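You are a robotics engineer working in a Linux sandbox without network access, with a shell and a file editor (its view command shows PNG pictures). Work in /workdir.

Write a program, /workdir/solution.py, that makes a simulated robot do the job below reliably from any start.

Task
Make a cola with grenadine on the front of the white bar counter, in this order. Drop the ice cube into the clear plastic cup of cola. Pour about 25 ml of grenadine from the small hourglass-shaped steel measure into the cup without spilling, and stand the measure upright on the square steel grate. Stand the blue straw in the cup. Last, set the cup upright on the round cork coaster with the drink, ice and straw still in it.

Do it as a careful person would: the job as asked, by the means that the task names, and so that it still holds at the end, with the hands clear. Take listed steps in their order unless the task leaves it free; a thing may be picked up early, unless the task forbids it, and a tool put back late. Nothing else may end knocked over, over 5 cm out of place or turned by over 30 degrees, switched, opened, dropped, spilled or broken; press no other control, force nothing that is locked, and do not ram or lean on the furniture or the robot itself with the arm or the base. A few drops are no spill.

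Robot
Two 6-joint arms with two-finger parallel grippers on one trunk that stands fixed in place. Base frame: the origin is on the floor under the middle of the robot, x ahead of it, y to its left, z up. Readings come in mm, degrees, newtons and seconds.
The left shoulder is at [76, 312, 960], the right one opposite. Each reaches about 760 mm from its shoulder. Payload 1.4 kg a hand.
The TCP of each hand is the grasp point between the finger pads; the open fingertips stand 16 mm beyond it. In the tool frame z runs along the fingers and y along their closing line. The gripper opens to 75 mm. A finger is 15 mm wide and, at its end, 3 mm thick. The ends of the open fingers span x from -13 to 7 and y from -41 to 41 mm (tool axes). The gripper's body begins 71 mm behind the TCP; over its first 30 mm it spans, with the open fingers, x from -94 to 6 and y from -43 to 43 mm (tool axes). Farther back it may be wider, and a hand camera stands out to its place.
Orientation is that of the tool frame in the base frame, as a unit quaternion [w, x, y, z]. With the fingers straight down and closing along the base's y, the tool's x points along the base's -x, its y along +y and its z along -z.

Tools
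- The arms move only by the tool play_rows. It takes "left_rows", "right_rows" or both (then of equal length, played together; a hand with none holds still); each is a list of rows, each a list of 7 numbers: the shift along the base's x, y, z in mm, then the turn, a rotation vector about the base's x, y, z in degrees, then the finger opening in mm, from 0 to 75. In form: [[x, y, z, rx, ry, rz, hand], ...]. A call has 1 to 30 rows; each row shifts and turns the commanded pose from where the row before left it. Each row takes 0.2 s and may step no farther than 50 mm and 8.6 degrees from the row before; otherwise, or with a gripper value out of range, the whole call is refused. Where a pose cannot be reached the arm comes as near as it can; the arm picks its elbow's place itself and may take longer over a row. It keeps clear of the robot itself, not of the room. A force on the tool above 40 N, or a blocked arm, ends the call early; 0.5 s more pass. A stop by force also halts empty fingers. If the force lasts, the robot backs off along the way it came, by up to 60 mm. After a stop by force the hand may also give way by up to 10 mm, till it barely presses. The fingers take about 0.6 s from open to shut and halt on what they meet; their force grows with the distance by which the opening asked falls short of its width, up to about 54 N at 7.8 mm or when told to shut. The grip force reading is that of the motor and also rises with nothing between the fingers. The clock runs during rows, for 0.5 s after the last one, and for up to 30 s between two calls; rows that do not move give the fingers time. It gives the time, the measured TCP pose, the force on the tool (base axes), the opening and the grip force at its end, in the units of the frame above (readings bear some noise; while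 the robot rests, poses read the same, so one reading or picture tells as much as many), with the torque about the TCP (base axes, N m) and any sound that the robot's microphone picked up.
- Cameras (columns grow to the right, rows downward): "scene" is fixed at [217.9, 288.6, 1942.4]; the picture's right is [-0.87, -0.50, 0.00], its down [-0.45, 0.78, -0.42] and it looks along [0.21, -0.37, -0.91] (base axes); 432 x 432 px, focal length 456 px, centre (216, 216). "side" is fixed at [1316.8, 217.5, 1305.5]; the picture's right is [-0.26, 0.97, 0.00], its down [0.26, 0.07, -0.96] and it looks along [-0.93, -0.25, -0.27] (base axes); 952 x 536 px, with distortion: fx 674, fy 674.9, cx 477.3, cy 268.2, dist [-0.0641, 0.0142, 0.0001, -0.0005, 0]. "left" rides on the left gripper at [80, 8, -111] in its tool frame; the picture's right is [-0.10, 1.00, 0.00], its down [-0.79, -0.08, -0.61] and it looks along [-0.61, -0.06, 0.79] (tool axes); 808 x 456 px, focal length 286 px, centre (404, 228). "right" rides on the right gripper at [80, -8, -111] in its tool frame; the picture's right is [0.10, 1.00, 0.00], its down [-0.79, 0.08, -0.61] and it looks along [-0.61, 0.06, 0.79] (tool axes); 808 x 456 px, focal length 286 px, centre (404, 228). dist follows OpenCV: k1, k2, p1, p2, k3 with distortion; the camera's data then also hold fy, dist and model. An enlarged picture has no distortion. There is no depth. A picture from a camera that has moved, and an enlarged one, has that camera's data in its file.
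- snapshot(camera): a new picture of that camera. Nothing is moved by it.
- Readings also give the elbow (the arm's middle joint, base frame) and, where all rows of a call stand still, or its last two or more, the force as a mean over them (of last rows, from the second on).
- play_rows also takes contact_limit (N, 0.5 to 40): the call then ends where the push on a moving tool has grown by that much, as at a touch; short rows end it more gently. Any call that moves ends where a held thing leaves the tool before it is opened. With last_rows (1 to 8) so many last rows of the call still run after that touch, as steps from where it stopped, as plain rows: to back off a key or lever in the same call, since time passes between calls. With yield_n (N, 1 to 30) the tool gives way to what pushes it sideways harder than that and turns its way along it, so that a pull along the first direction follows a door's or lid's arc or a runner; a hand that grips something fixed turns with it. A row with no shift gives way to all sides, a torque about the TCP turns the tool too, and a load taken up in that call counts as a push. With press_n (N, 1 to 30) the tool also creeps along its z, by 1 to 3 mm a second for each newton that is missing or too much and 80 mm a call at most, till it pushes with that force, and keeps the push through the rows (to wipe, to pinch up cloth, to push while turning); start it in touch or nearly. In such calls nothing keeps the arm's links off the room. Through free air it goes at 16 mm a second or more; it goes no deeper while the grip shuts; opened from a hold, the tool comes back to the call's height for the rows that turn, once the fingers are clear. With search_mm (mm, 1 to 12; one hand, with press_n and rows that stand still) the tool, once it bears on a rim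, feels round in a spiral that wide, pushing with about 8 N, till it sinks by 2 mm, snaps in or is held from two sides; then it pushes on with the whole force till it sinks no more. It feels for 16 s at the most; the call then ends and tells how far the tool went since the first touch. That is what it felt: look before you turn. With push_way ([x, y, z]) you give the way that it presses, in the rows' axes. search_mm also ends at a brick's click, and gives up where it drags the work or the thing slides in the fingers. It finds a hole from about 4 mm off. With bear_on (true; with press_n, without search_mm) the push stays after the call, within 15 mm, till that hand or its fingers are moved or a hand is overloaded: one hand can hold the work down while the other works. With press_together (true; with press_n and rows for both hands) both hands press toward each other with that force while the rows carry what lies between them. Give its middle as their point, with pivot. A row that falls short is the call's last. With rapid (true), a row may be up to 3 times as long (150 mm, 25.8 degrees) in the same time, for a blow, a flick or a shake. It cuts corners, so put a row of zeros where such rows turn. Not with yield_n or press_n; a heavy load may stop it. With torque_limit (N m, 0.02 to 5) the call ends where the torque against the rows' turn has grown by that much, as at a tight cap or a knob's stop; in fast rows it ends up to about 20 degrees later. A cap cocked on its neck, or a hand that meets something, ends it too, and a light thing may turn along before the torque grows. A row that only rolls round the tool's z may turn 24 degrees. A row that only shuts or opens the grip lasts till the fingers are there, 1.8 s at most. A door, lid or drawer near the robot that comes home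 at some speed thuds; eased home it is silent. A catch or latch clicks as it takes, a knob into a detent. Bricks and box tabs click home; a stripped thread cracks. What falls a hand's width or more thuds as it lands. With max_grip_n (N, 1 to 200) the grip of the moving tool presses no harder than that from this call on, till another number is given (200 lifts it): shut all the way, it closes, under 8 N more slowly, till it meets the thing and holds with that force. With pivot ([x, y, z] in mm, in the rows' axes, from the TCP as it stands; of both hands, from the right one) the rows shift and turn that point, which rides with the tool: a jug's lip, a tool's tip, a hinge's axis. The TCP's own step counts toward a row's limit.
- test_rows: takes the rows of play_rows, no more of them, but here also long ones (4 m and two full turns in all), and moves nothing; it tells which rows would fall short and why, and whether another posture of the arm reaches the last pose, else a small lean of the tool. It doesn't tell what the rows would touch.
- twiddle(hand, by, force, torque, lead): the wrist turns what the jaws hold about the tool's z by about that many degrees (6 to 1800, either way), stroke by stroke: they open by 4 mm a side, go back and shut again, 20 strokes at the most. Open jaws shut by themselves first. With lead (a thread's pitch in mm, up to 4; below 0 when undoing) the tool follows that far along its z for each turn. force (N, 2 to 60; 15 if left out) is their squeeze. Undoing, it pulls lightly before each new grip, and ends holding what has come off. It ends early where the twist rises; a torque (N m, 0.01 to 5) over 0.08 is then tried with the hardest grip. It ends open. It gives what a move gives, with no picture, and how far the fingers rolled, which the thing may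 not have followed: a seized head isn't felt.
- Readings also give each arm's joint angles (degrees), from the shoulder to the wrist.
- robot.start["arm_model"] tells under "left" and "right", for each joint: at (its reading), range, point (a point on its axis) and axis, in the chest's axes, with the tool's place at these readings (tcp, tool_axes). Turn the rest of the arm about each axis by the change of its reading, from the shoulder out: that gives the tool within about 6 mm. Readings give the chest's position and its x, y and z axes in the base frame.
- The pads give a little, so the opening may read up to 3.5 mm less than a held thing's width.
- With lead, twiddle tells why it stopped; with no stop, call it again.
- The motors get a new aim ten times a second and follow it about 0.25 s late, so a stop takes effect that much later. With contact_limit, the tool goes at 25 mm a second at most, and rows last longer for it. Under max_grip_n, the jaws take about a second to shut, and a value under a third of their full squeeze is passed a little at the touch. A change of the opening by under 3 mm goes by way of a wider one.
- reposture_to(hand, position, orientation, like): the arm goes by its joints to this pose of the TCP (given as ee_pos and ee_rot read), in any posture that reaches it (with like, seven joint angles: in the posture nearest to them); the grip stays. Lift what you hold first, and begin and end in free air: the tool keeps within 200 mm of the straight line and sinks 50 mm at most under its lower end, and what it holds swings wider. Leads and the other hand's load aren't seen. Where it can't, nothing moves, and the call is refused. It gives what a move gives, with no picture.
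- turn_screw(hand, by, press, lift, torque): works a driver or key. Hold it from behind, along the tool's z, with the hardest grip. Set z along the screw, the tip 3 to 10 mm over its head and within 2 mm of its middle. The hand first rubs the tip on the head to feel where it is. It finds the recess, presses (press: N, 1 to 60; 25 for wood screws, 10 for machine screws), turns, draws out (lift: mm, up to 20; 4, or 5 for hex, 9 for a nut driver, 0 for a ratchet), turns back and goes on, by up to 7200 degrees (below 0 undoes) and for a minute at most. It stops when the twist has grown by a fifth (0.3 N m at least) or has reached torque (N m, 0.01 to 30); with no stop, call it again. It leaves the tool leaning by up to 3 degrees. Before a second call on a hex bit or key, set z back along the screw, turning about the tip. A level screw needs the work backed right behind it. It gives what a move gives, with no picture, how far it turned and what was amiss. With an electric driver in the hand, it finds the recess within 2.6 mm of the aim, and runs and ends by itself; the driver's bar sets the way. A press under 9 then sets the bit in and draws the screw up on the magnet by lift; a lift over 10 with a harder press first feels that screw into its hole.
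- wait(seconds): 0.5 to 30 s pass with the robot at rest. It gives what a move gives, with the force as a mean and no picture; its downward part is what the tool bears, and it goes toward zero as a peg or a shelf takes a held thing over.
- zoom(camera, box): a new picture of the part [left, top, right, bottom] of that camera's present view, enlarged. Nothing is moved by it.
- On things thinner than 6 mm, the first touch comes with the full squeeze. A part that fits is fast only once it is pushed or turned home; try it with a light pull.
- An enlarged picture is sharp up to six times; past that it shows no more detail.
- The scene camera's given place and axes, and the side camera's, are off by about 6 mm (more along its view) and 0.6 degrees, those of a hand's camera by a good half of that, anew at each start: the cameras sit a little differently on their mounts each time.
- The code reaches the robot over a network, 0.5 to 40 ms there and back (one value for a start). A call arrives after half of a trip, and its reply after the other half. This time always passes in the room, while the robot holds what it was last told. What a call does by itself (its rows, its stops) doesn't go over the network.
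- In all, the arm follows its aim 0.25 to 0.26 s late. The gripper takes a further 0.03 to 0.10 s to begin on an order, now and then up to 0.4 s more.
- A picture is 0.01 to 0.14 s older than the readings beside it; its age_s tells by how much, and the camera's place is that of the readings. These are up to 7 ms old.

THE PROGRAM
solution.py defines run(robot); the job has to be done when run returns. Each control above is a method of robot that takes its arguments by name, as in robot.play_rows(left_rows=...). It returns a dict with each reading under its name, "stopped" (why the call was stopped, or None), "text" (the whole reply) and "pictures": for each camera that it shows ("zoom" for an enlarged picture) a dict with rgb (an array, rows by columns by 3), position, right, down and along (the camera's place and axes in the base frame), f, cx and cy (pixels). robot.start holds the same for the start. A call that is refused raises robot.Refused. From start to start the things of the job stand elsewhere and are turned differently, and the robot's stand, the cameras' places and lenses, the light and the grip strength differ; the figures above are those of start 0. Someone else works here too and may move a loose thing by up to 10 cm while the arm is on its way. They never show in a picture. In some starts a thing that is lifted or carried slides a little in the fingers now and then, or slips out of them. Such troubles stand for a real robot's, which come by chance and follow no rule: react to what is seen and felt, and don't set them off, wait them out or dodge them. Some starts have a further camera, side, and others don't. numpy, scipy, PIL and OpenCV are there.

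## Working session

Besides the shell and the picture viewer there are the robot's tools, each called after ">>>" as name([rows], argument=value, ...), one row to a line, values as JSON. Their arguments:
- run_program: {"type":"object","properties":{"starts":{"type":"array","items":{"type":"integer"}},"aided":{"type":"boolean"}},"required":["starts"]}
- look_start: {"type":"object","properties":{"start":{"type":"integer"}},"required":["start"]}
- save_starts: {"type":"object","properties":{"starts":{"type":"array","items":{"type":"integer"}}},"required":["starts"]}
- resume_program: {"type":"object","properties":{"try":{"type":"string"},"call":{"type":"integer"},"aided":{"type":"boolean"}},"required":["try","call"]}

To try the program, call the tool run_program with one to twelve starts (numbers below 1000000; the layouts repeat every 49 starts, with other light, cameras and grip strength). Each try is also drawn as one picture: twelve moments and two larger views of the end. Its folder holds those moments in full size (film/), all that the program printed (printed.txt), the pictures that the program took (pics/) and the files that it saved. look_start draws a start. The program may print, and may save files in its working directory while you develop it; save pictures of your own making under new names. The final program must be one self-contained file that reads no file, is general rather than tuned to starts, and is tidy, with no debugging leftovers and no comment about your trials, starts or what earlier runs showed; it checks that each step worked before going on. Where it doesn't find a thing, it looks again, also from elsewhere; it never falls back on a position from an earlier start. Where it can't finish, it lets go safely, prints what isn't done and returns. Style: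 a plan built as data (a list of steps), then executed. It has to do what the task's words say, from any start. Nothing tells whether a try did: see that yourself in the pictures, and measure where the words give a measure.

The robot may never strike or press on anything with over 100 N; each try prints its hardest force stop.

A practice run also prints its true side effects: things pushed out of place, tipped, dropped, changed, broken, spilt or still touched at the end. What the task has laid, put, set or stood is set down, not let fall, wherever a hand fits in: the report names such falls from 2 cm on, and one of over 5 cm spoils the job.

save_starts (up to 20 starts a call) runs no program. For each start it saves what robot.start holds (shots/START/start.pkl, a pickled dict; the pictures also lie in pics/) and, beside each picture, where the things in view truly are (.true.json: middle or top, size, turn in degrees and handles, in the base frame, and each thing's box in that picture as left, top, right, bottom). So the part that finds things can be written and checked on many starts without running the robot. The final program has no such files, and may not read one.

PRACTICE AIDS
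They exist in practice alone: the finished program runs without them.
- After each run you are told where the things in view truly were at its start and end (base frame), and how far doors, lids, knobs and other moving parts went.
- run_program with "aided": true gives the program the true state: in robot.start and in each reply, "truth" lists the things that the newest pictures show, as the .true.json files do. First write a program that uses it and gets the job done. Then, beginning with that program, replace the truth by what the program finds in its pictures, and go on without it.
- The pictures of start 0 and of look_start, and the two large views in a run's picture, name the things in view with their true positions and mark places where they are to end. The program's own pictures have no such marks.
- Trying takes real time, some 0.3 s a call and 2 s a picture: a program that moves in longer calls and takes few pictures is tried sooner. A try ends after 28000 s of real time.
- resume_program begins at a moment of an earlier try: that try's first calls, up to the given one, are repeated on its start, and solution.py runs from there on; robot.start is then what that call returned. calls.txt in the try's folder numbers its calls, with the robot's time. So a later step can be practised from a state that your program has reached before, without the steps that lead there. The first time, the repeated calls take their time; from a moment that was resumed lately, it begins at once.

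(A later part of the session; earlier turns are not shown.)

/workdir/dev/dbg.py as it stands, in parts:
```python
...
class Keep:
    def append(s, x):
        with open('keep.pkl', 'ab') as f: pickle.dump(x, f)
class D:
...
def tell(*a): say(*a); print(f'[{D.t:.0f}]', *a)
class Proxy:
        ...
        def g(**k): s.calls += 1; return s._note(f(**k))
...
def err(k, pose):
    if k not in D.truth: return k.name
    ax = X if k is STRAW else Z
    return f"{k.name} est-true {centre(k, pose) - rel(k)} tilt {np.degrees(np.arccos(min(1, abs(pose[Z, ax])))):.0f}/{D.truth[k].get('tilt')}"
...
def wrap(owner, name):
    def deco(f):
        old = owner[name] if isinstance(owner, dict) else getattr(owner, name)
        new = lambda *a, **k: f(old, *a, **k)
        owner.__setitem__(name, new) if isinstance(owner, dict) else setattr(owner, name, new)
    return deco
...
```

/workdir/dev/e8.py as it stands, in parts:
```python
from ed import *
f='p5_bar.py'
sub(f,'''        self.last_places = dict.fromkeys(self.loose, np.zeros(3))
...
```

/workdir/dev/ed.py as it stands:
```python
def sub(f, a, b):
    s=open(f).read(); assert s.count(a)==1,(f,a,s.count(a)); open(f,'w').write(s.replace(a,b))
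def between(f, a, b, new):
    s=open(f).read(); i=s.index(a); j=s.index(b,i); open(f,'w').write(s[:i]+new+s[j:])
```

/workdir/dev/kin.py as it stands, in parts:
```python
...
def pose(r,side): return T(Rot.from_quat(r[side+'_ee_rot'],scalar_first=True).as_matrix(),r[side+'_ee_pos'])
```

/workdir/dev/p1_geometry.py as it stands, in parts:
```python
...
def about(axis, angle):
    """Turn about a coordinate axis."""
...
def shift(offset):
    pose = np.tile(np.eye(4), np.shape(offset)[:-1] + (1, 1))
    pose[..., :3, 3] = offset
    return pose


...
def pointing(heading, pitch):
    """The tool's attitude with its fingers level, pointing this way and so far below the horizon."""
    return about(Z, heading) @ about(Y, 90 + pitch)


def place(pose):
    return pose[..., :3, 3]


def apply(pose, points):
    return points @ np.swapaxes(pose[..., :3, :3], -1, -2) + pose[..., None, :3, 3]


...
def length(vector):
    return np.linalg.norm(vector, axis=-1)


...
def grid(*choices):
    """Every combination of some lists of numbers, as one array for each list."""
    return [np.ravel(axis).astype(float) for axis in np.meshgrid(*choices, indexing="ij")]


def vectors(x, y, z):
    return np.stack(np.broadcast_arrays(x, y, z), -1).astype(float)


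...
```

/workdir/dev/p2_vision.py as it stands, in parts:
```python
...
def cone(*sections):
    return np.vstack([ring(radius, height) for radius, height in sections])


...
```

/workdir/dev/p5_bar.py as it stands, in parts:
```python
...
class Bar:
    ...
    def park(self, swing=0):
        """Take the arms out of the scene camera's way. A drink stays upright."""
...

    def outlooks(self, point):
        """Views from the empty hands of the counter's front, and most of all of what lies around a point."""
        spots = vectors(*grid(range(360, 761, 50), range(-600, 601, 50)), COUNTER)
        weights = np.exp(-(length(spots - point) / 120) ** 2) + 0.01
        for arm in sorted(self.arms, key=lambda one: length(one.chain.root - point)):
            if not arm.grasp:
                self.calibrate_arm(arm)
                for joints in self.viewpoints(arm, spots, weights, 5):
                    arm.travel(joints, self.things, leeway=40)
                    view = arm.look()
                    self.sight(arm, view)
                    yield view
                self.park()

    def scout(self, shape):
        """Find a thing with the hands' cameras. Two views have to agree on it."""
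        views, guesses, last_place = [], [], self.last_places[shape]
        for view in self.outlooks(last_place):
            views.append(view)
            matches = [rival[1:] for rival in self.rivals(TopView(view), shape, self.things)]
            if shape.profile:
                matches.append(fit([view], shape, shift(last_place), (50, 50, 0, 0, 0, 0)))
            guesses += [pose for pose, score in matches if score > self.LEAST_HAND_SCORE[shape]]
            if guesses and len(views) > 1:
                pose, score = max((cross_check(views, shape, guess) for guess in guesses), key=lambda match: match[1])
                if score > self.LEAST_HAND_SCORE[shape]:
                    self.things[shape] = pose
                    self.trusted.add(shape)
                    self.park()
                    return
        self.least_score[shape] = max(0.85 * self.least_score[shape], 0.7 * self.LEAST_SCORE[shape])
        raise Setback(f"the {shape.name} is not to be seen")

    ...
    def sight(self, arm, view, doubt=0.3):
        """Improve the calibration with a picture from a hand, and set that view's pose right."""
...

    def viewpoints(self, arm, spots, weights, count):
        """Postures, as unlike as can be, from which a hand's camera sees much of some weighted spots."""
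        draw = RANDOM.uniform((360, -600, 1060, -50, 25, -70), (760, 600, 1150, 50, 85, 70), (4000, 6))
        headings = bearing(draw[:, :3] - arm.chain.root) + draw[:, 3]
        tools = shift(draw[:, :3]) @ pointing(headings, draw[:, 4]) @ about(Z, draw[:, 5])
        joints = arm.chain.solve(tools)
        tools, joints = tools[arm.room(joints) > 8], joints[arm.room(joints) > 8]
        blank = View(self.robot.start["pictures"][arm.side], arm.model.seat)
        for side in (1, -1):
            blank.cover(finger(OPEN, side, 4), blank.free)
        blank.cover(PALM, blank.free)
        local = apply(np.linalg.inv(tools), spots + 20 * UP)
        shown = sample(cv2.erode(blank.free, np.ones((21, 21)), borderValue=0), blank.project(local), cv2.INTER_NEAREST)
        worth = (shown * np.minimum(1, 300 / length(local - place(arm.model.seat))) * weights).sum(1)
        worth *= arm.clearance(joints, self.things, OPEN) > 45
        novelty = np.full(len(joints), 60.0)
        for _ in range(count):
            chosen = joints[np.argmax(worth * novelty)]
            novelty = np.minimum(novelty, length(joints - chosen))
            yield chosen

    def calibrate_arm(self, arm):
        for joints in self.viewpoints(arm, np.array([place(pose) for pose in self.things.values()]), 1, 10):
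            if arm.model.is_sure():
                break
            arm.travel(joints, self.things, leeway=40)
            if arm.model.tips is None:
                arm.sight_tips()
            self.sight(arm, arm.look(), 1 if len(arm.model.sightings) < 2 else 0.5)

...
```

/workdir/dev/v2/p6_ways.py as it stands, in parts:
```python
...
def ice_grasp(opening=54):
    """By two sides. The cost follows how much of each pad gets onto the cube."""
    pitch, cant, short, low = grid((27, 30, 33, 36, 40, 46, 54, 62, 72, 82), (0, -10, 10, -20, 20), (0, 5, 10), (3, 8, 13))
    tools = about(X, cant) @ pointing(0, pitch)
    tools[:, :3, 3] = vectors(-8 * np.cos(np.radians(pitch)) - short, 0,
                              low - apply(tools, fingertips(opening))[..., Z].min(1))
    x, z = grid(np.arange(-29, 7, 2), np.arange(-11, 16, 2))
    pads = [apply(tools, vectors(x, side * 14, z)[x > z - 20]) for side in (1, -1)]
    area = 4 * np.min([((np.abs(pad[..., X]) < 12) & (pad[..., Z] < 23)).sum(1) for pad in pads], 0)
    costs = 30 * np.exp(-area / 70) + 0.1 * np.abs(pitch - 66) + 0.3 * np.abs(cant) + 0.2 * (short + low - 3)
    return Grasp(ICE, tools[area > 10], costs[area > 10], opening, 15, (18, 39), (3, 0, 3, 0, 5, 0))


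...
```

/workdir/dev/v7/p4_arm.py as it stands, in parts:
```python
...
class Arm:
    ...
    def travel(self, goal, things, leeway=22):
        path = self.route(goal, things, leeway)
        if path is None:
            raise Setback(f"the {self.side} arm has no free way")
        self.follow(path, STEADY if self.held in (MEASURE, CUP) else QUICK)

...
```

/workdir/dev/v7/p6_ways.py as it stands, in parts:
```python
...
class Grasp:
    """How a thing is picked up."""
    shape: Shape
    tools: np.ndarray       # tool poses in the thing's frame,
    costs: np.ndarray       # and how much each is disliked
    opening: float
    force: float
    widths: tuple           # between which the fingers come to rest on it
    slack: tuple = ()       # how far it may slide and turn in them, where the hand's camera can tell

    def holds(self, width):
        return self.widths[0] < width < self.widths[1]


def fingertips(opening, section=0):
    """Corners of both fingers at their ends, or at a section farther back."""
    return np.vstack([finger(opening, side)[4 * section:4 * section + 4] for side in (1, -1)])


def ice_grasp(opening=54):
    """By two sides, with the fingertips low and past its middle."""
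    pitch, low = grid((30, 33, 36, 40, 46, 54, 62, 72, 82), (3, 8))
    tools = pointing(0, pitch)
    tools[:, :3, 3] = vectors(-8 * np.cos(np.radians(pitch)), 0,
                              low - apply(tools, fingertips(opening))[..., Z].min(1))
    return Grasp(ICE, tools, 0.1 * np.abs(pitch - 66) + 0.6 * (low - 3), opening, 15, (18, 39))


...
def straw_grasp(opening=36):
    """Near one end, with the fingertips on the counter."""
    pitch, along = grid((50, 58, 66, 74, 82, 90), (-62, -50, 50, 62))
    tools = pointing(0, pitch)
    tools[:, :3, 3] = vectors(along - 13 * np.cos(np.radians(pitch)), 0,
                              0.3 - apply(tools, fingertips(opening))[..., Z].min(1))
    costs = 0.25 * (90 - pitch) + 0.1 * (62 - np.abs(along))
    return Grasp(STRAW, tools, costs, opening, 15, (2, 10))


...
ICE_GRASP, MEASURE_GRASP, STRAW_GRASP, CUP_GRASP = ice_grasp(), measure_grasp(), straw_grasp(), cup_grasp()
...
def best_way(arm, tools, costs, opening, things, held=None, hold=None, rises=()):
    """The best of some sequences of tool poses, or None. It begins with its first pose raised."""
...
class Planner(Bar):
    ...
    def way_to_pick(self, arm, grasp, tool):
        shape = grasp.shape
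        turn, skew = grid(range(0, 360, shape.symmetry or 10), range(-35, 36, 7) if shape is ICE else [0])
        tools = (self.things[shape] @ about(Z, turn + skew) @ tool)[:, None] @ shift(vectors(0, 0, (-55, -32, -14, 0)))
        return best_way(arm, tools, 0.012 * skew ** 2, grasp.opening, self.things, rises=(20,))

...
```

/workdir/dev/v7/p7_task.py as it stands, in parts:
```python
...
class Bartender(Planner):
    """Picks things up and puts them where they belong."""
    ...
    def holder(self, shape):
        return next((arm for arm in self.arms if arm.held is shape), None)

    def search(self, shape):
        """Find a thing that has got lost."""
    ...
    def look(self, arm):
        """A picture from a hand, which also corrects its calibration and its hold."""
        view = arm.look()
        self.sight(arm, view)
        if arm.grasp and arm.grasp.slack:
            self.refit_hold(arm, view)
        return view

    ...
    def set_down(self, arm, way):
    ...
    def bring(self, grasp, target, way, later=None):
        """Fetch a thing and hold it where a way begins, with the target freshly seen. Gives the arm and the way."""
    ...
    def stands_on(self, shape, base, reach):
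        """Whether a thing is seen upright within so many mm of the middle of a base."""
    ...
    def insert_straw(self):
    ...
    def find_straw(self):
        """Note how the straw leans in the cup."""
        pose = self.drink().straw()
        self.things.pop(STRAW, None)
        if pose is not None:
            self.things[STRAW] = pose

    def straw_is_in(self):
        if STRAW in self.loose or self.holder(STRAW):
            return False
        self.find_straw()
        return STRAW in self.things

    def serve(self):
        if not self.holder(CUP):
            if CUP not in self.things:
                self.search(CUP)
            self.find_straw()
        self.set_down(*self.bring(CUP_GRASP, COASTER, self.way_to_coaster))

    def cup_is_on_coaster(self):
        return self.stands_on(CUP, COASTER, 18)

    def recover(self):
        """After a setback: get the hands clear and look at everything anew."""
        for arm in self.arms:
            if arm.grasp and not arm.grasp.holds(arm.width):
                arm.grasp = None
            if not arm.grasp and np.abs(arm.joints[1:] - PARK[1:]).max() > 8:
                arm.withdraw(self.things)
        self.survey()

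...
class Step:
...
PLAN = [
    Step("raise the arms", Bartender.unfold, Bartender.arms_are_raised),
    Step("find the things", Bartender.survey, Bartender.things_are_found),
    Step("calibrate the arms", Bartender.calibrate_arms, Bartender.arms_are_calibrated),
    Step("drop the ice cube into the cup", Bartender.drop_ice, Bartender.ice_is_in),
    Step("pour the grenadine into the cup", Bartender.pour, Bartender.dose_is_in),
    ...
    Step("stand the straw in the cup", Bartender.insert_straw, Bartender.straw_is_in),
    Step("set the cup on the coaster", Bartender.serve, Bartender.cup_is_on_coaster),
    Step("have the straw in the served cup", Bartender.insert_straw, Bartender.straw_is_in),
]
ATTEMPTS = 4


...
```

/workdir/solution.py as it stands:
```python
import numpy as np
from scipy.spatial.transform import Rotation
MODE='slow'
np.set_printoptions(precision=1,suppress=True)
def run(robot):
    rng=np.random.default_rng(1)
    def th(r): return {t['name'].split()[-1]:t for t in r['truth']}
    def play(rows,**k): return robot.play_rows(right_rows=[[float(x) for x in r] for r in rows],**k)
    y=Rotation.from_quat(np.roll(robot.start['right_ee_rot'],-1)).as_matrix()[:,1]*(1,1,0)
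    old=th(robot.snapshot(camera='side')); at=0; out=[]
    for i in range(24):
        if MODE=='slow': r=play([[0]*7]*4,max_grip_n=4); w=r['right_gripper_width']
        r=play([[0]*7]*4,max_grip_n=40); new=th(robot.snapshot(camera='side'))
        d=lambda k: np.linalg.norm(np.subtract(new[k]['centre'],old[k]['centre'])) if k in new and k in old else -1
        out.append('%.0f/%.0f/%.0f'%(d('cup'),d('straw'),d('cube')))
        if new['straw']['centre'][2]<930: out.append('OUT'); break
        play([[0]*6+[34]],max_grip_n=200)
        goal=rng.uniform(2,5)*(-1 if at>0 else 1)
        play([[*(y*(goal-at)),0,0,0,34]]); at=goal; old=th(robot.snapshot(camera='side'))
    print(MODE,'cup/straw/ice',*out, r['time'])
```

```bash
cd /workdir/dev; cat > g2.py <<'E'
import numpy as np
from scipy.spatial.transform import Rotation
np.set_printoptions(precision=1,suppress=True)
def run(robot):
    rng=np.random.default_rng(1)
    def th(): return {t['name'].split()[-1]:t for t in robot.snapshot(camera='side')['truth']}
    def play(rows,**k): return robot.play_rows(right_rows=[[float(x) for x in r] for r in rows],**k)
    y=Rotation.from_quat(np.roll(robot.start['right_ee_rot'],-1)).as_matrix()[:,1]*(1,1,0)
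    S=dict(old=th()); at=0
    def note(tag,r):
        new=th(); old=S['old']; S['old']=new
        d=lambda k: np.linalg.norm(np.subtract(new[k]['centre'],old[k]['centre'])) if k in new and k in old else -1
        return '%s w%.1f t%d %.0f/%.0f/%.0f |'%(tag,r['right_gripper_width'],new['cup']['tilt'],d('cup'),d('straw'),d('cube'))
    for i in range(12):
        out=[note('wait',robot.wait(seconds=2))]
        for f in (3,8,18,40): out.append(note(f,play([[0]*7]*4,max_grip_n=f)))
        out.append(note('wait',robot.wait(seconds=2)))
        out.append(note('open',play([[0]*6+[34]],max_grip_n=200)))
        goal=rng.uniform(2,5)*(-1 if at>0 else 1)
        play([[*(y*(goal-at)),0,0,0,34]]); at=goal
        print(*out)
E
cp g2.py ../solution.py
```

```text
(no output)
```

>>> resume_program(try="033_start620", call=256, aided=true)

```text
start 620: the program ran to its end; ended at 559 s after 181 calls; force stops 0; side effects: none; picture: runs/036_start620/film.png
truly, at the start (base frame, mm): ice cube middle [421.0, 65.0, 912.0], turned -137.0 degrees; clear plastic cup middle [547.0, 29.0, 941.0], turned -123.0 degrees; spirit measure middle [655.0, -236.0, 944.0], turned 116.0 degrees; drip tray grate middle [435.0, -278.0, 907.0], turned -76.0 degrees; paper straw middle [430.0, 270.0, 904.0], turned -90.0 degrees; cup lane top [547.0, 29.0, 904.0], turned -123.0 degrees; coaster middle [551.0, -109.0, 903.0], turned -85.0 degrees
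truly, at the end (base frame, mm): ice cube middle [544.0, 34.0, 920.0], turned -16.0 degrees; clear plastic cup middle [550.0, 28.0, 941.0], turned -120.0 degrees; spirit measure middle [439.0, -282.0, 958.0], turned 126.0 degrees; drip tray grate middle [435.0, -278.0, 907.0], turned -76.0 degrees; paper straw middle [555.0, 52.0, 968.0], turned 147.0 degrees; cup lane top [550.0, 28.0, 904.0], turned -120.0 degrees; coaster middle [551.0, -109.0, 903.0], turned -85.0 degrees
wait w33.6 t0 0/0/0 | 3 w5.7 t1 4/47/7 | 8 w5.7 t1 0/0/0 | 18 w5.7 t1 0/0/1 | 40 w5.1 t1 0/1/1 | wait w5.1 t1 0/0/1 | open w34.1 t0 1/38/5 |
wait w34.1 t0 0/9/3 | 3 w5.7 t0 1/2/2 | 8 w5.7 t0 0/0/1 | 18 w5.6 t0 0/0/0 | 40 w5.1 t0 0/0/0 | wait w5.1 t0 0/0/0 | open w33.8 t0 0/1/0 |
wait w33.8 t0 0/0/0 | 3 w6.0 t1 4/24/12 | 8 w6.0 t1 0/0/0 | 18 w5.9 t1 0/0/0 | 40 w5.3 t1 0/0/0 | wait w5.3 t1 0/0/0 | open w34.1 t0 1/2/7 |
wait w34.1 t0 0/0/1 | 3 w5.6 t0 1/11/4 | 8 w5.7 t0 0/1/0 | 18 w5.6 t0 0/0/1 | 40 w4.8 t0 0/0/0 | wait w4.8 t0 0/0/1 | open w34.3 t0 2/1/9 |
wait w34.3 t0 0/9/8 | 3 w6.1 t3 2/7/2 | 8 w6.1 t3 0/1/0 | 18 w6.0 t3 0/0/1 | 40 w5.5 t2 1/1/1 | wait w5.3 t3 1/1/1 | open w34.5 t0 2/13/6 |
wait w34.5 t0 0/9/4 | 3 w5.9 t1 3/22/1 | 8 w6.0 t1 0/0/0 | 18 w5.8 t2 1/0/1 | 40 w5.2 t2 0/1/0 | wait w5.2 t2 1/1/0 | open w34.4 t0 2/8/4 |
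wait w34.4 t0 0/5/1 | 3 w5.4 t2 2/7/2 | 8 w5.5 t2 0/0/1 | 18 w5.4 t3 1/1/0 | 40 w4.9 t3 1/1/0 | wait w4.9 t3 0/0/0 | open w33.9 t0 2/5/3 |
wait w33.9 t0 1/4/5 | 3 w5.0 t1 2/1/6 | 8 w5.0 t1 0/0/1 | 18 w4.9 t1 0/0/0 | 40 w4.3 t1 1/0/0 | wait w4.2 t1 0/0/1 | open w33.6 t0 1/2/2 |
wait w33.6 t0 0/0/0 | 3 w5.6 t1 2/2/5 | 8 w5.6 t1 0/1/0 | 18 w5.6 t1 0/0/0 | 40 w5.2 t1 1/1/0 | wait w5.2 t1 0/0/0 | open w34.5 t0 1/22/10 |
wait w34.5 t0 0/9/5 | 3 w6.0 t1 2/14/4 | 8 w6.0 t1 0/0/1 | 18 w5.9 t1 1/0/0 | 40 w5.5 t1 1/1/0 | wait w5.2 t1 0/0/1 | open w34.7 t0 1/1/4 |
wait w34.7 t0 0/0/3 | 3 w5.5 t1 2/1/4 | 8 w5.5 t1 0/0/1 | 18 w5.4 t1 0/0/1 | 40 w5.3 t1 0/0/0 | wait w5.2 t1 0/0/0 | open w34.4 t0 1/1/2 |
wait w34.4 t0 0/0/2 | 3 w5.9 t0 0/0/0 | 8 w5.9 t0 0/0/0 | 18 w5.8 t0 0/0/0 | 40 w5.2 t0 0/0/0 | wait w5.2 t0 0/0/0 | open w34.4 t0 2/9/4 |
```

```bash
cd /workdir/dev; python - <<'E'
s=open('g2.py').read()
a=s.index("    for i in range(12):")
s=s[:a]+'''    A=[];B=[]
    for i in range(24):
        note('wait',robot.wait(seconds=2))
        t=robot.wait(seconds=.5)['time']
        r=play([[0]*6+[w] for w in (24,20.5,17,13.5,10,6.5,3,0,0)],max_grip_n=40); A.append(note('',r)); t=r['time']-t
        B.append(note('',play([[0]*6+[w] for w in (3.2,6.5,10,13.5,17,34)],max_grip_n=200)))
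        goal=rng.uniform(2,5)*(-1 if at>0 else 1)
        play([[*(y*(goal-at)),0,0,0,34]]); at=goal
    print('shut',t,*A);print('open',*[b[7:] for b in B])
'''
open('../solution.py','w').write(s); open('g3.py','w').write(s)
E
```

```text
(no output)
```

>>> resume_program(try="033_start620", call=256, aided=true)

```text
start 620: the program ran to its end; ended at 622 s after 193 calls; force stops 0; side effects: none; picture: runs/037_start620/film.png
truly, at the start (base frame, mm): ice cube middle [421.0, 65.0, 912.0], turned -137.0 degrees; clear plastic cup middle [547.0, 29.0, 941.0], turned -123.0 degrees; spirit measure middle [655.0, -236.0, 944.0], turned 116.0 degrees; drip tray grate middle [435.0, -278.0, 907.0], turned -76.0 degrees; paper straw middle [430.0, 270.0, 904.0], turned -90.0 degrees; cup lane top [547.0, 29.0, 904.0], turned -123.0 degrees; coaster middle [551.0, -109.0, 903.0], turned -85.0 degrees
truly, at the end (base frame, mm): ice cube middle [546.0, 27.0, 920.0], turned 29.0 degrees; clear plastic cup middle [552.0, 29.0, 941.0], turned -120.0 degrees; spirit measure middle [439.0, -282.0, 958.0], turned 126.0 degrees; drip tray grate middle [435.0, -278.0, 907.0], turned -76.0 degrees; paper straw middle [557.0, 54.0, 969.0], turned -98.0 degrees; cup lane top [552.0, 29.0, 904.0], turned -120.0 degrees; coaster middle [551.0, -109.0, 903.0], turned -85.0 degrees
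shut 3.2999999999999545  w5.1 t1 3/31/5 |  w4.8 t1 2/3/4 |  w5.1 t1 2/14/6 |  w5.0 t1 1/1/1 |  w4.7 t2 2/8/4 |  w5.0 t0 3/4/3 |  w5.1 t0 0/1/7 |  w5.6 t1 2/4/2 |  w5.3 t1 1/1/2 |  w5.1 t1 1/1/3 |  w5.0 t1 3/5/6 |  w5.1 t1 2/9/4 |  w5.0 t0 1/2/1 |  w4.8 t0 0/0/0 |  w5.1 t2 3/54/3 |  w5.1 t2 5/50/10 |  w4.4 t1 2/5/9 |  w4.3 t1 1/2/13 |  w4.5 t0 1/1/1 |  w5.3 t0 2/7/5 |  w4.9 t1 1/9/9 |  w4.8 t0 2/10/4 |  w4.9 t0 1/9/6 |  w5.0 t0 0/8/5 |
open t0 1/9/2 | t0 1/10/5 | t0 1/6/5 | t0 1/18/11 | t0 1/1/1 | t0 1/4/1 | t0 0/5/4 | t0 1/7/1 | t0 0/2/7 | t0 1/2/6 | t0 1/7/2 | t0 1/12/9 | t0 0/0/4 | t0 0/1/1 | t0 2/31/7 | t0 1/9/4 | t0 1/1/8 | t0 1/3/3 | t0 0/2/2 | t0 1/5/5 | t0 1/7/1 | t0 0/0/1 | t0 0/0/1 | t0 0/7/1 |
```

```bash
cd /workdir/dev; cat > t67.py <<'E'
from lib import *
import pickle
class R:
    start=pickle.load(open(sorted(glob.glob('/workdir/shots/*/start.pkl'))[0],'rb')); Refused=KeyError
b=Bartender(R()); 
for a in b.arms: a.reading=PARK.copy()
def grasp(pitches,opening=36):
    pitch, along = grid(pitches, (-62, -50, 50, 62)); tools = pointing(0, pitch)
    tools[:, :3, 3] = vectors(along - 13 * np.cos(np.radians(pitch)), 0, 0.3 - apply(tools, fingertips(opening))[..., Z].min(1)); return tools
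def ok(tools,skews,pose):
    turn,skew=grid((0,180),skews)
    for arm in b.arms:
        T=(pose@about(Z,turn+skew))[:,None]@tools; T=T.reshape(-1,4,4)[:,None]@shift(vectors(0,0,(-55,-32,-14,0)))
        if best_way(arm,T,0,36,{},rises=(20,)): return True
    return False
for name,P,S in (('now',(50,58,66,74,82,90),(0,)),('skew',(50,58,66,74,82,90),(-30,-15,0,15,30)),('low',(34,42,50,58,66,74,82,90),(0,)),('both',(34,42,50,58,66,74,82,90),(-30,-15,0,15,30))):
    t=grasp(P); print(name)
    for y in (-100,0,100,200,300,400): print(y,[sum(ok(t,S,shift((x,y,900))@about(Z,a)) for a in range(0,180,20)) for x in range(520,800,40)])
E
python t67.py
```

```text
now
-100 [9, 8, 7, 5, 3, 1, 0]
0 [9, 9, 7, 7, 2, 0, 0]
100 [9, 8, 7, 5, 3, 1, 0]
200 [8, 7, 6, 6, 4, 2, 0]
300 [9, 7, 7, 5, 5, 3, 0]
400 [8, 7, 6, 6, 4, 2, 0]
skew
-100 [9, 9, 9, 7, 7, 4, 0]
0 [9, 9, 9, 9, 7, 0, 0]
100 [9, 9, 9, 7, 7, 4, 0]
200 [9, 9, 9, 8, 8, 6, 0]
300 [9, 9, 9, 9, 7, 7, 0]
400 [9, 9, 9, 8, 8, 6, 0]
low
-100 [9, 9, 7, 7, 5, 3, 1]
0 [9, 9, 9, 7, 5, 2, 0]
100 [9, 9, 7, 7, 5, 3, 1]
200 [9, 8, 6, 6, 5, 4, 2]
300 [9, 7, 7, 5, 5, 5, 3]
400 [8, 8, 6, 6, 5, 4, 2]
both
-100 [9, 9, 9, 9, 7, 6, 4]
0 [9, 9, 9, 9, 9, 7, 0]
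100 [9, 9, 9, 9, 7, 6, 4]
200 [9, 9, 9, 8, 8, 7, 6]
300 [9, 9, 9, 9, 9, 7, 5]
400 [9, 9, 9, 8, 8, 7, 6]
```

```bash
cd /workdir/dev; cat > e9.py <<'E'
from ed import *
f='p5_bar.py'
between(f,'    def outlooks(self, point):','            matches = [rival','''    def outlooks(self, points):
        """Views of what lies around each of these points, from the nearest empty hand."""
        for point in points:
            arm = min((one for one in self.arms if not one.grasp), key=lambda one: length(one.chain.root - point))
            self.calibrate_arm(arm)
            for joints in self.viewpoints(arm, point + cone((50, 0), (120, 0)), 4):
                arm.travel(joints, self.things, leeway=40)
                view = arm.look()
                self.sight(arm, view)
                yield point, view
            self.park()

    def scout(self, shape):
        """Find a thing with the hands' cameras, at its last place or along the counter. Two views have to agree."""
        views, guesses = [], []
        for point, view in self.outlooks([self.last_places[shape], *(self.MIDDLE + vectors(0, (400, 0, -400), 0))]):
            views.append(view)
''')
sub(f,'shift(last_place), (50','shift(point), (50')
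sub(f,'''    def viewpoints(self, arm, spots, weights, count):
        """Postures, as unlike as can be, from which a hand's camera sees much of some weighted spots."""''','''    def viewpoints(self, arm, spots, count):
        """Postures, as unlike as can be, from which a hand's camera sees many of these spots."""''')
sub(f,' * weights).sum(1)',').sum(1)')
sub(f,'self.things.values()]), 1, 10)','self.things.values()]), 10)')
f='p6_ways.py'
sub(f,'''    slack: tuple = ()       # how far it may slide and turn in them, where the hand's camera can tell
''','''    slack: tuple = ()       # how far it may slide and turn in them, where the hand's camera can tell
    skews: tuple = (0,)     # by how much the fingers may turn it as they shut
''')
sub(f,'opening, 15, (18, 39))','opening, 15, (18, 39),\n                 skews=tuple(range(-35, 36, 7)))')
sub(f,'grid((50, 58, 66, 74, 82, 90), (-62','grid(range(34, 91, 8), (-62')
sub(f,'opening, 15, (2, 10))','opening, 15, (2, 10), skews=(-30, -15, 0, 15, 30))')
sub(f,'range(-35, 36, 7) if shape is ICE else [0])','grasp.skews)')
f='p7_task.py'
between(f,'    def serve(self):','    def recover(self):','''    def serve(self):
        """A straw that has come out is put back first."""
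        if not self.holder(CUP):
            if CUP not in self.things:
                self.search(CUP)
            if not self.straw_is_in():
                self.insert_straw()
                self.find_straw()
        self.set_down(*self.bring(CUP_GRASP, COASTER, self.way_to_coaster))

    def cup_is_served(self):
        return self.stands_on(CUP, COASTER, 18) and self.straw_is_in()

''')
between(f,'    Step("set the cup on the coaster"',']\nATTEMPTS','''    Step("set the cup, with the straw in it, on the coaster", Bartender.serve, Bartender.cup_is_served),
''')
E
python e9.py; awk 'length>120' p*.py
cat x18.py > x19.py; cat >> x19.py <<'E'
# straw only, with awkward grasps forced
del PLAN[7:]; del PLAN[3:6]
def _blind(): return {714: STRAW}.get(round(D.x0))
@wrap(Bar, '__init__')
def _(old, s, r):
    global STRAW_GRASP
    import dataclasses
    old(s, r); g = STRAW_GRASP; k = int(D.x0) % 4; pitch = np.degrees(np.arcsin(-g.tools[:, 2, 2])).round()
    use = [pitch == 34, pitch <= 42, pitch == 34, pitch == 58][k]; skews = [(0,), (-30, 30), (-30, 30), (-30, 30)][k]
    STRAW_GRASP = dataclasses.replace(g, tools=g.tools[use], costs=g.costs[use], skews=skews); tell('forced', set(pitch[use].tolist()), skews)
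@wrap(Bartender, 'pick')
def _(old, s, g, arm, tool): old(s, g, arm, tool); tell('picked', err(arm.held, arm.tool @ arm.hold), arm.width)
@wrap(Bartender, 'release')
def _(old, s, arm, *a): tell('release', err(arm.held, arm.tool @ arm.hold), D.truth[arm.held]['foot_top_z']); old(s, arm, *a)
E
./build.sh dev x19.py
```

```text
1943 ../solution.py
```

>>> run_program(starts=[622,620,623,612,615,618], aided=true)

```text
start 622: the program ran to its end; ended at 217 s after 211 calls; force stops 0; side effects: none; picture: runs/038_start622/film.png
truly, at the start (base frame, mm): ice cube middle [714.0, 330.0, 912.0], turned -76.0 degrees; clear plastic cup middle [524.0, 298.0, 941.0], turned 177.0 degrees; spirit measure middle [730.0, 250.0, 944.0], turned 112.0 degrees; drip tray grate middle [711.0, 5.0, 907.0], turned 36.0 degrees; paper straw middle [530.0, 570.0, 904.0], turned -90.0 degrees; cup lane top [524.0, 298.0, 904.0], turned 177.0 degrees; coaster middle [510.0, 123.0, 903.0], turned 1.0 degrees
truly, at the end (base frame, mm): ice cube middle [714.0, 330.0, 912.0], turned -76.0 degrees; clear plastic cup middle [524.0, 298.0, 941.0], turned 177.0 degrees; spirit measure middle [730.0, 250.0, 944.0], turned 112.0 degrees; drip tray grate middle [711.0, 5.0, 907.0], turned 36.0 degrees; paper straw middle [530.0, 570.0, 904.0], turned -90.0 degrees; cup lane top [524.0, 298.0, 904.0], turned 177.0 degrees; coaster middle [510.0, 123.0, 903.0], turned 1.0 degrees
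[0] blind straw
[0] forced {34.0} (-30, 30)
[89] scouted straw est-true [-16.   -2.8  -0.5] tilt 90/90
Trying to stand the straw in the cup: no hand can pick up the straw from here.
[154] scouted straw est-true [-1.6 -1.5 -0.5] tilt 90/90
Trying to stand the straw in the cup: no hand can pick up the straw from here.
[183] scouted straw est-true [-1.8  0.  -0.5] tilt 90/90
Trying to stand the straw in the cup: no hand can pick up the straw from here.
[216] scouted straw est-true [-1.2 -0.1 -0.5] tilt 90/90
Trying to stand the straw in the cup: no hand can pick up the straw from here.
Not done: stand the straw in the cup.
[216] calls 211 real 375 cpu 45 MB 404

start 620: the program ran to its end; ended at 201 s after 163 calls; force stops 0; side effects: none; picture: runs/038_start620/film.png
truly, at the start (base frame, mm): ice cube middle [421.0, 65.0, 912.0], turned -137.0 degrees; clear plastic cup middle [547.0, 29.0, 941.0], turned -123.0 degrees; spirit measure middle [655.0, -236.0, 944.0], turned 116.0 degrees; drip tray grate middle [435.0, -278.0, 907.0], turned -76.0 degrees; paper straw middle [430.0, 270.0, 904.0], turned -90.0 degrees; cup lane top [547.0, 29.0, 904.0], turned -123.0 degrees; coaster middle [551.0, -109.0, 903.0], turned -85.0 degrees
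truly, at the end (base frame, mm): ice cube middle [421.0, 65.0, 912.0], turned -137.0 degrees; clear plastic cup middle [547.0, 29.0, 941.0], turned -123.0 degrees; spirit measure middle [655.0, -236.0, 944.0], turned 116.0 degrees; drip tray grate middle [435.0, -278.0, 907.0], turned -76.0 degrees; paper straw middle [430.0, 270.0, 904.0], turned -90.0 degrees; cup lane top [547.0, 29.0, 904.0], turned -123.0 degrees; coaster middle [551.0, -109.0, 903.0], turned -85.0 degrees
[0] blind None
[0] forced {34.0, 42.0} (-30, 30)
Trying to stand the straw in the cup: the fingers missed the straw.
Trying to stand the straw in the cup: the fingers missed the straw.
Trying to stand the straw in the cup: the fingers missed the straw.
Trying to stand the straw in the cup: the fingers missed the straw.
Not done: stand the straw in the cup.
[201] calls 163 real 322 cpu 40 MB 425

start 623: the program ran to its end; ended at 225 s after 170 calls; force stops 0; side effects: none; picture: runs/038_start623/film.png
truly, at the start (base frame, mm): ice cube middle [427.0, -24.0, 912.0], turned -88.0 degrees; clear plastic cup middle [459.0, -116.0, 941.0], turned 21.0 degrees; spirit measure middle [670.0, -340.0, 944.0], turned 2.0 degrees; drip tray grate middle [514.0, -451.0, 907.0], turned 35.0 degrees; paper straw middle [430.0, 170.0, 904.0], turned -90.0 degrees; cup lane top [459.0, -116.0, 904.0], turned 21.0 degrees; coaster middle [490.0, -265.0, 903.0], turned 83.0 degrees
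truly, at the end (base frame, mm): ice cube middle [427.0, -24.0, 912.0], turned -88.0 degrees; clear plastic cup middle [459.0, -116.0, 941.0], turned 21.0 degrees; spirit measure middle [670.0, -340.0, 944.0], turned 2.0 degrees; drip tray grate middle [514.0, -451.0, 907.0], turned 35.0 degrees; paper straw middle [428.0, 174.0, 903.0], turned 90.0 degrees; cup lane top [459.0, -116.0, 904.0], turned 21.0 degrees; coaster middle [490.0, -265.0, 903.0], turned 83.0 degrees
[0] blind None
[0] forced {58.0} (-30, 30)
Trying to stand the straw in the cup: the fingers missed the straw.
Trying to stand the straw in the cup: the fingers missed the straw.
Trying to stand the straw in the cup: the fingers missed the straw.
Trying to stand the straw in the cup: the fingers missed the straw.
Not done: stand the straw in the cup.
[225] calls 170 real 353 cpu 40 MB 438

start 612: the program ran to its end; ended at 98 s after 96 calls; force stops 0; side effects: none; picture: runs/038_start612/film.png
truly, at the start (base frame, mm): ice cube middle [744.0, 63.0, 912.0], turned 98.0 degrees; clear plastic cup middle [641.0, 174.0, 941.0], turned -107.0 degrees; spirit measure middle [648.0, -11.0, 944.0], turned 140.0 degrees; drip tray grate middle [640.0, -393.0, 907.0], turned 40.0 degrees; paper straw middle [580.0, 320.0, 904.0], turned -90.0 degrees; cup lane top [641.0, 174.0, 904.0], turned -107.0 degrees; coaster middle [545.0, -84.0, 903.0], turned 87.0 degrees
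truly, at the end (base frame, mm): ice cube middle [744.0, 63.0, 912.0], turned 98.0 degrees; clear plastic cup middle [641.0, 174.0, 941.0], turned -107.0 degrees; spirit measure middle [648.0, -11.0, 944.0], turned 140.0 degrees; drip tray grate middle [640.0, -393.0, 907.0], turned 40.0 degrees; paper straw middle [580.0, 320.0, 904.0], turned -90.0 degrees; cup lane top [641.0, 174.0, 904.0], turned -107.0 degrees; coaster middle [545.0, -84.0, 903.0], turned 87.0 degrees
[0] blind None
[0] forced {34.0} (0,)
Trying to stand the straw in the cup: no hand can pick up the straw from here.
Trying to stand the straw in the cup: no hand can pick up the straw from here.
Trying to stand the straw in the cup: no hand can pick up the straw from here.
Trying to stand the straw in the cup: no hand can pick up the straw from here.
Not done: stand the straw in the cup.
[84] calls 96 real 189 cpu 28 MB 411

start 615: the program ran to its end; ended at 193 s after 164 calls; force stops 0; side effects: none; picture: runs/038_start615/film.png
truly, at the start (base frame, mm): ice cube middle [591.0, 241.0, 912.0], turned -12.0 degrees; clear plastic cup middle [473.0, 35.0, 941.0], turned 71.0 degrees; spirit measure middle [590.0, -125.0, 944.0], turned 14.0 degrees; drip tray grate middle [620.0, -301.0, 907.0], turned -54.0 degrees; paper straw middle [430.0, 270.0, 904.0], turned -90.0 degrees; cup lane top [473.0, 35.0, 904.0], turned 71.0 degrees; coaster middle [399.0, -117.0, 903.0], turned -46.0 degrees
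truly, at the end (base frame, mm): ice cube middle [591.0, 241.0, 912.0], turned -12.0 degrees; clear plastic cup middle [473.0, 35.0, 941.0], turned 71.0 degrees; spirit measure middle [590.0, -125.0, 944.0], turned 14.0 degrees; drip tray grate middle [620.0, -301.0, 907.0], turned -54.0 degrees; paper straw middle [430.0, 270.0, 904.0], turned -90.0 degrees; cup lane top [473.0, 35.0, 904.0], turned 71.0 degrees; coaster middle [399.0, -117.0, 903.0], turned -46.0 degrees
[0] blind None
[0] forced {58.0} (-30, 30)
Trying to stand the straw in the cup: the fingers missed the straw.
Trying to stand the straw in the cup: the fingers missed the straw.
Trying to stand the straw in the cup: the fingers missed the straw.
Trying to stand the straw in the cup: the fingers missed the straw.
Not done: stand the straw in the cup.
[193] calls 164 real 315 cpu 39 MB 398

start 618: the program ran to its end; ended at 195 s after 167 calls; force stops 0; side effects: none; picture: runs/038_start618/film.png
truly, at the start (base frame, mm): ice cube middle [545.0, 213.0, 912.0], turned 50.0 degrees; clear plastic cup middle [523.0, -15.0, 941.0], turned 154.0 degrees; spirit measure middle [711.0, -56.0, 944.0], turned 92.0 degrees; drip tray grate middle [579.0, -329.0, 907.0], turned 140.0 degrees; paper straw middle [530.0, 270.0, 904.0], turned -90.0 degrees; cup lane top [523.0, -15.0, 904.0], turned 154.0 degrees; coaster middle [546.0, -149.0, 903.0], turned -170.0 degrees
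truly, at the end (base frame, mm): ice cube middle [545.0, 213.0, 912.0], turned 50.0 degrees; clear plastic cup middle [523.0, -15.0, 941.0], turned 154.0 degrees; spirit measure middle [711.0, -56.0, 944.0], turned 92.0 degrees; drip tray grate middle [579.0, -329.0, 907.0], turned 140.0 degrees; paper straw middle [530.0, 270.0, 904.0], turned -90.0 degrees; cup lane top [523.0, -15.0, 904.0], turned 154.0 degrees; coaster middle [546.0, -149.0, 903.0], turned -170.0 degrees
[0] blind None
[0] forced {34.0, 42.0} (-30, 30)
Trying to stand the straw in the cup: the fingers missed the straw.
Trying to stand the straw in the cup: the fingers missed the straw.
Trying to stand the straw in the cup: the fingers missed the straw.
Trying to stand the straw in the cup: the fingers missed the straw.
Not done: stand the straw in the cup.
[195] calls 167 real 325 cpu 43 MB 421
```

```bash
cd /workdir/dev; cat > e10.py <<'E'
from ed import *
f='p6_ways.py'
sub(f,'grid(range(34, 91, 8), (-62','grid(range(42, 91, 8), (-62')
between(f,'        tools = (self.things[shape] @ about(Z, turn + skew)','        return best_way(arm, tools, 0.012','''        pinch = place(tool @ shift(8 * UP))
        tools = self.things[shape] @ about(Z, turn) @ shift(pinch) @ about(Z, skew) @ shift(-pinch) @ tool
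        tools = tools[:, None] @ shift(vectors(0, 0, (-55, -32, -14, 0)))
''')
sub('x19.py','[pitch == 34, pitch <= 42, pitch == 34, pitch == 58]','[pitch == 42, pitch <= 42, pitch == 74, pitch == 58]')
E
python e10.py; ./build.sh dev x19.py
```

```text
1945 ../solution.py
```

>>> run_program(starts=[622,620,623,612,615,618], aided=true)

```text
start 622: the program ran to its end; ended at 232 s after 228 calls; force stops 0; side effects: none; picture: runs/039_start622/film.png
truly, at the start (base frame, mm): ice cube middle [714.0, 330.0, 912.0], turned -76.0 degrees; clear plastic cup middle [524.0, 298.0, 941.0], turned 177.0 degrees; spirit measure middle [730.0, 250.0, 944.0], turned 112.0 degrees; drip tray grate middle [711.0, 5.0, 907.0], turned 36.0 degrees; paper straw middle [530.0, 570.0, 904.0], turned -90.0 degrees; cup lane top [524.0, 298.0, 904.0], turned 177.0 degrees; coaster middle [510.0, 123.0, 903.0], turned 1.0 degrees
truly, at the end (base frame, mm): ice cube middle [714.0, 330.0, 912.0], turned -76.0 degrees; clear plastic cup middle [524.0, 298.0, 941.0], turned 177.0 degrees; spirit measure middle [730.0, 250.0, 944.0], turned 112.0 degrees; drip tray grate middle [711.0, 5.0, 907.0], turned 36.0 degrees; paper straw middle [535.0, 704.0, 903.0], turned -21.0 degrees; cup lane top [524.0, 298.0, 904.0], turned 177.0 degrees; coaster middle [510.0, 123.0, 903.0], turned 1.0 degrees
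[0] blind straw
[0] forced {74.0} (-30, 30)
[92] scouted straw est-true [-20.4  -2.3  -0.5] tilt 90/90
Trying to stand the straw in the cup: the fingers missed the straw.
[175] scouted straw est-true [ 0.9 -0.9  0.5] tilt 90/90
Trying to stand the straw in the cup: no hand can pick up the straw from here.
[203] scouted straw est-true [-0.7 -2.1  0.5] tilt 90/90
Trying to stand the straw in the cup: no hand can pick up the straw from here.
[231] scouted straw est-true [-0.4 -1.9  0.5] tilt 90/90
Trying to stand the straw in the cup: no hand can pick up the straw from here.
Not done: stand the straw in the cup.
[231] calls 228 real 409 cpu 41 MB 419

start 620: the program ran to its end; ended at 181 s after 137 calls; force stops 0; side effects: none; picture: runs/039_start620/film.png
truly, at the start (base frame, mm): ice cube middle [421.0, 65.0, 912.0], turned -137.0 degrees; clear plastic cup middle [547.0, 29.0, 941.0], turned -123.0 degrees; spirit measure middle [655.0, -236.0, 944.0], turned 116.0 degrees; drip tray grate middle [435.0, -278.0, 907.0], turned -76.0 degrees; paper straw middle [430.0, 270.0, 904.0], turned -90.0 degrees; cup lane top [547.0, 29.0, 904.0], turned -123.0 degrees; coaster middle [551.0, -109.0, 903.0], turned -85.0 degrees
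truly, at the end (base frame, mm): ice cube middle [421.0, 65.0, 912.0], turned -137.0 degrees; clear plastic cup middle [550.0, 27.0, 941.0], turned -124.0 degrees; spirit measure middle [655.0, -236.0, 944.0], turned 116.0 degrees; drip tray grate middle [435.0, -278.0, 907.0], turned -76.0 degrees; paper straw middle [539.0, 47.0, 967.0], turned 42.0 degrees; cup lane top [550.0, 27.0, 904.0], turned -124.0 degrees; coaster middle [551.0, -109.0, 903.0], turned -85.0 degrees
[0] blind None
[0] forced {42.0} (-30, 30)
Trying to stand the straw in the cup: the straw is not where it was.
Trying to stand the straw in the cup: the fingers missed the straw.
[155] picked straw est-true [-0.9  2.2 -0.3] tilt 90/90 6.0
[172] release straw est-true [0.8 1.3 4.6] tilt 20/20 [903.0, 1048.0]
The drink stands on the coaster.
[181] calls 137 real 341 cpu 35 MB 398

start 623: the program ran to its end; ended at 129 s after 77 calls; force stops 0; side effects: none; picture: runs/039_start623/film.png
truly, at the start (base frame, mm): ice cube middle [427.0, -24.0, 912.0], turned -88.0 degrees; clear plastic cup middle [459.0, -116.0, 941.0], turned 21.0 degrees; spirit measure middle [670.0, -340.0, 944.0], turned 2.0 degrees; drip tray grate middle [514.0, -451.0, 907.0], turned 35.0 degrees; paper straw middle [430.0, 170.0, 904.0], turned -90.0 degrees; cup lane top [459.0, -116.0, 904.0], turned 21.0 degrees; coaster middle [490.0, -265.0, 903.0], turned 83.0 degrees
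truly, at the end (base frame, mm): ice cube middle [427.0, -24.0, 912.0], turned -88.0 degrees; clear plastic cup middle [459.0, -116.0, 941.0], turned 21.0 degrees; spirit measure middle [670.0, -340.0, 944.0], turned 2.0 degrees; drip tray grate middle [514.0, -451.0, 907.0], turned 35.0 degrees; paper straw middle [446.0, -133.0, 967.0], turned -100.0 degrees; cup lane top [459.0, -116.0, 904.0], turned 21.0 degrees; coaster middle [490.0, -265.0, 903.0], turned 83.0 degrees
[0] blind None
[0] forced {58.0} (-30, 30)
[98] picked straw est-true [-1.5  0.7  0. ] tilt 90/90 5.8
[115] release straw est-true [ 3.5 -3.   3.8] tilt 12/13 [904.0, 1052.0]
The drink stands on the coaster.
[128] calls 77 real 226 cpu 21 MB 300

start 612: the program ran to its end; ended at 124 s after 76 calls; force stops 0; side effects: none; picture: runs/039_start612/film.png
truly, at the start (base frame, mm): ice cube middle [744.0, 63.0, 912.0], turned 98.0 degrees; clear plastic cup middle [641.0, 174.0, 941.0], turned -107.0 degrees; spirit measure middle [648.0, -11.0, 944.0], turned 140.0 degrees; drip tray grate middle [640.0, -393.0, 907.0], turned 40.0 degrees; paper straw middle [580.0, 320.0, 904.0], turned -90.0 degrees; cup lane top [641.0, 174.0, 904.0], turned -107.0 degrees; coaster middle [545.0, -84.0, 903.0], turned 87.0 degrees
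truly, at the end (base frame, mm): ice cube middle [744.0, 63.0, 912.0], turned 98.0 degrees; clear plastic cup middle [643.0, 174.0, 941.0], turned -108.0 degrees; spirit measure middle [648.0, -11.0, 944.0], turned 140.0 degrees; drip tray grate middle [640.0, -393.0, 907.0], turned 40.0 degrees; paper straw middle [622.0, 183.0, 967.0], turned -19.0 degrees; cup lane top [643.0, 174.0, 904.0], turned -108.0 degrees; coaster middle [545.0, -84.0, 903.0], turned 87.0 degrees
[0] blind None
[0] forced {42.0} (0,)
[97] picked straw est-true [-0.6  0.3  0. ] tilt 90/90 5.7
[115] release straw est-true [-0.4 -1.4  1.6] tilt 20/20 [903.0, 1048.0]
The drink stands on the coaster.
[124] calls 76 real 217 cpu 21 MB 300

start 615: the program ran to its end; ended at 126 s after 80 calls; force stops 0; side effects: none; picture: runs/039_start615/film.png
truly, at the start (base frame, mm): ice cube middle [591.0, 241.0, 912.0], turned -12.0 degrees; clear plastic cup middle [473.0, 35.0, 941.0], turned 71.0 degrees; spirit measure middle [590.0, -125.0, 944.0], turned 14.0 degrees; drip tray grate middle [620.0, -301.0, 907.0], turned -54.0 degrees; paper straw middle [430.0, 270.0, 904.0], turned -90.0 degrees; cup lane top [473.0, 35.0, 904.0], turned 71.0 degrees; coaster middle [399.0, -117.0, 903.0], turned -46.0 degrees
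truly, at the end (base frame, mm): ice cube middle [591.0, 241.0, 912.0], turned -12.0 degrees; clear plastic cup middle [474.0, 35.0, 941.0], turned 70.0 degrees; spirit measure middle [590.0, -125.0, 944.0], turned 14.0 degrees; drip tray grate middle [620.0, -301.0, 907.0], turned -54.0 degrees; paper straw middle [454.0, 41.0, 966.0], turned -7.0 degrees; cup lane top [474.0, 35.0, 904.0], turned 70.0 degrees; coaster middle [399.0, -117.0, 903.0], turned -46.0 degrees
[0] blind None
[0] forced {58.0} (-30, 30)
[99] picked straw est-true [-5.1  2.   0.6] tilt 90/90 5.7
[116] release straw est-true [-0.1 -1.5  6.8] tilt 12/13 [904.0, 1052.0]
The drink stands on the coaster.
[126] calls 80 real 222 cpu 21 MB 301

start 618: the program ran to its end; ended at 142 s after 81 calls; force stops 0; side effects: none; picture: runs/039_start618/film.png
truly, at the start (base frame, mm): ice cube middle [545.0, 213.0, 912.0], turned 50.0 degrees; clear plastic cup middle [523.0, -15.0, 941.0], turned 154.0 degrees; spirit measure middle [711.0, -56.0, 944.0], turned 92.0 degrees; drip tray grate middle [579.0, -329.0, 907.0], turned 140.0 degrees; paper straw middle [530.0, 270.0, 904.0], turned -90.0 degrees; cup lane top [523.0, -15.0, 904.0], turned 154.0 degrees; coaster middle [546.0, -149.0, 903.0], turned -170.0 degrees
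truly, at the end (base frame, mm): ice cube middle [543.0, 207.0, 912.0], turned 57.0 degrees; clear plastic cup middle [525.0, -18.0, 941.0], turned 155.0 degrees; spirit measure middle [711.0, -56.0, 944.0], turned 92.0 degrees; drip tray grate middle [579.0, -329.0, 907.0], turned 140.0 degrees; paper straw middle [507.0, -6.0, 967.0], turned 156.0 degrees; cup lane top [525.0, -18.0, 904.0], turned 155.0 degrees; coaster middle [546.0, -149.0, 903.0], turned -170.0 degrees
[0] blind None
[0] forced {42.0} (-30, 30)
[96] picked straw est-true [-2.4  3.   0.1] tilt 90/90 5.7
[128] release straw est-true [-0.3  2.2  4.6] tilt 20/20 [903.0, 1048.0]
The drink stands on the coaster.
[141] calls 81 real 253 cpu 22 MB 300
```

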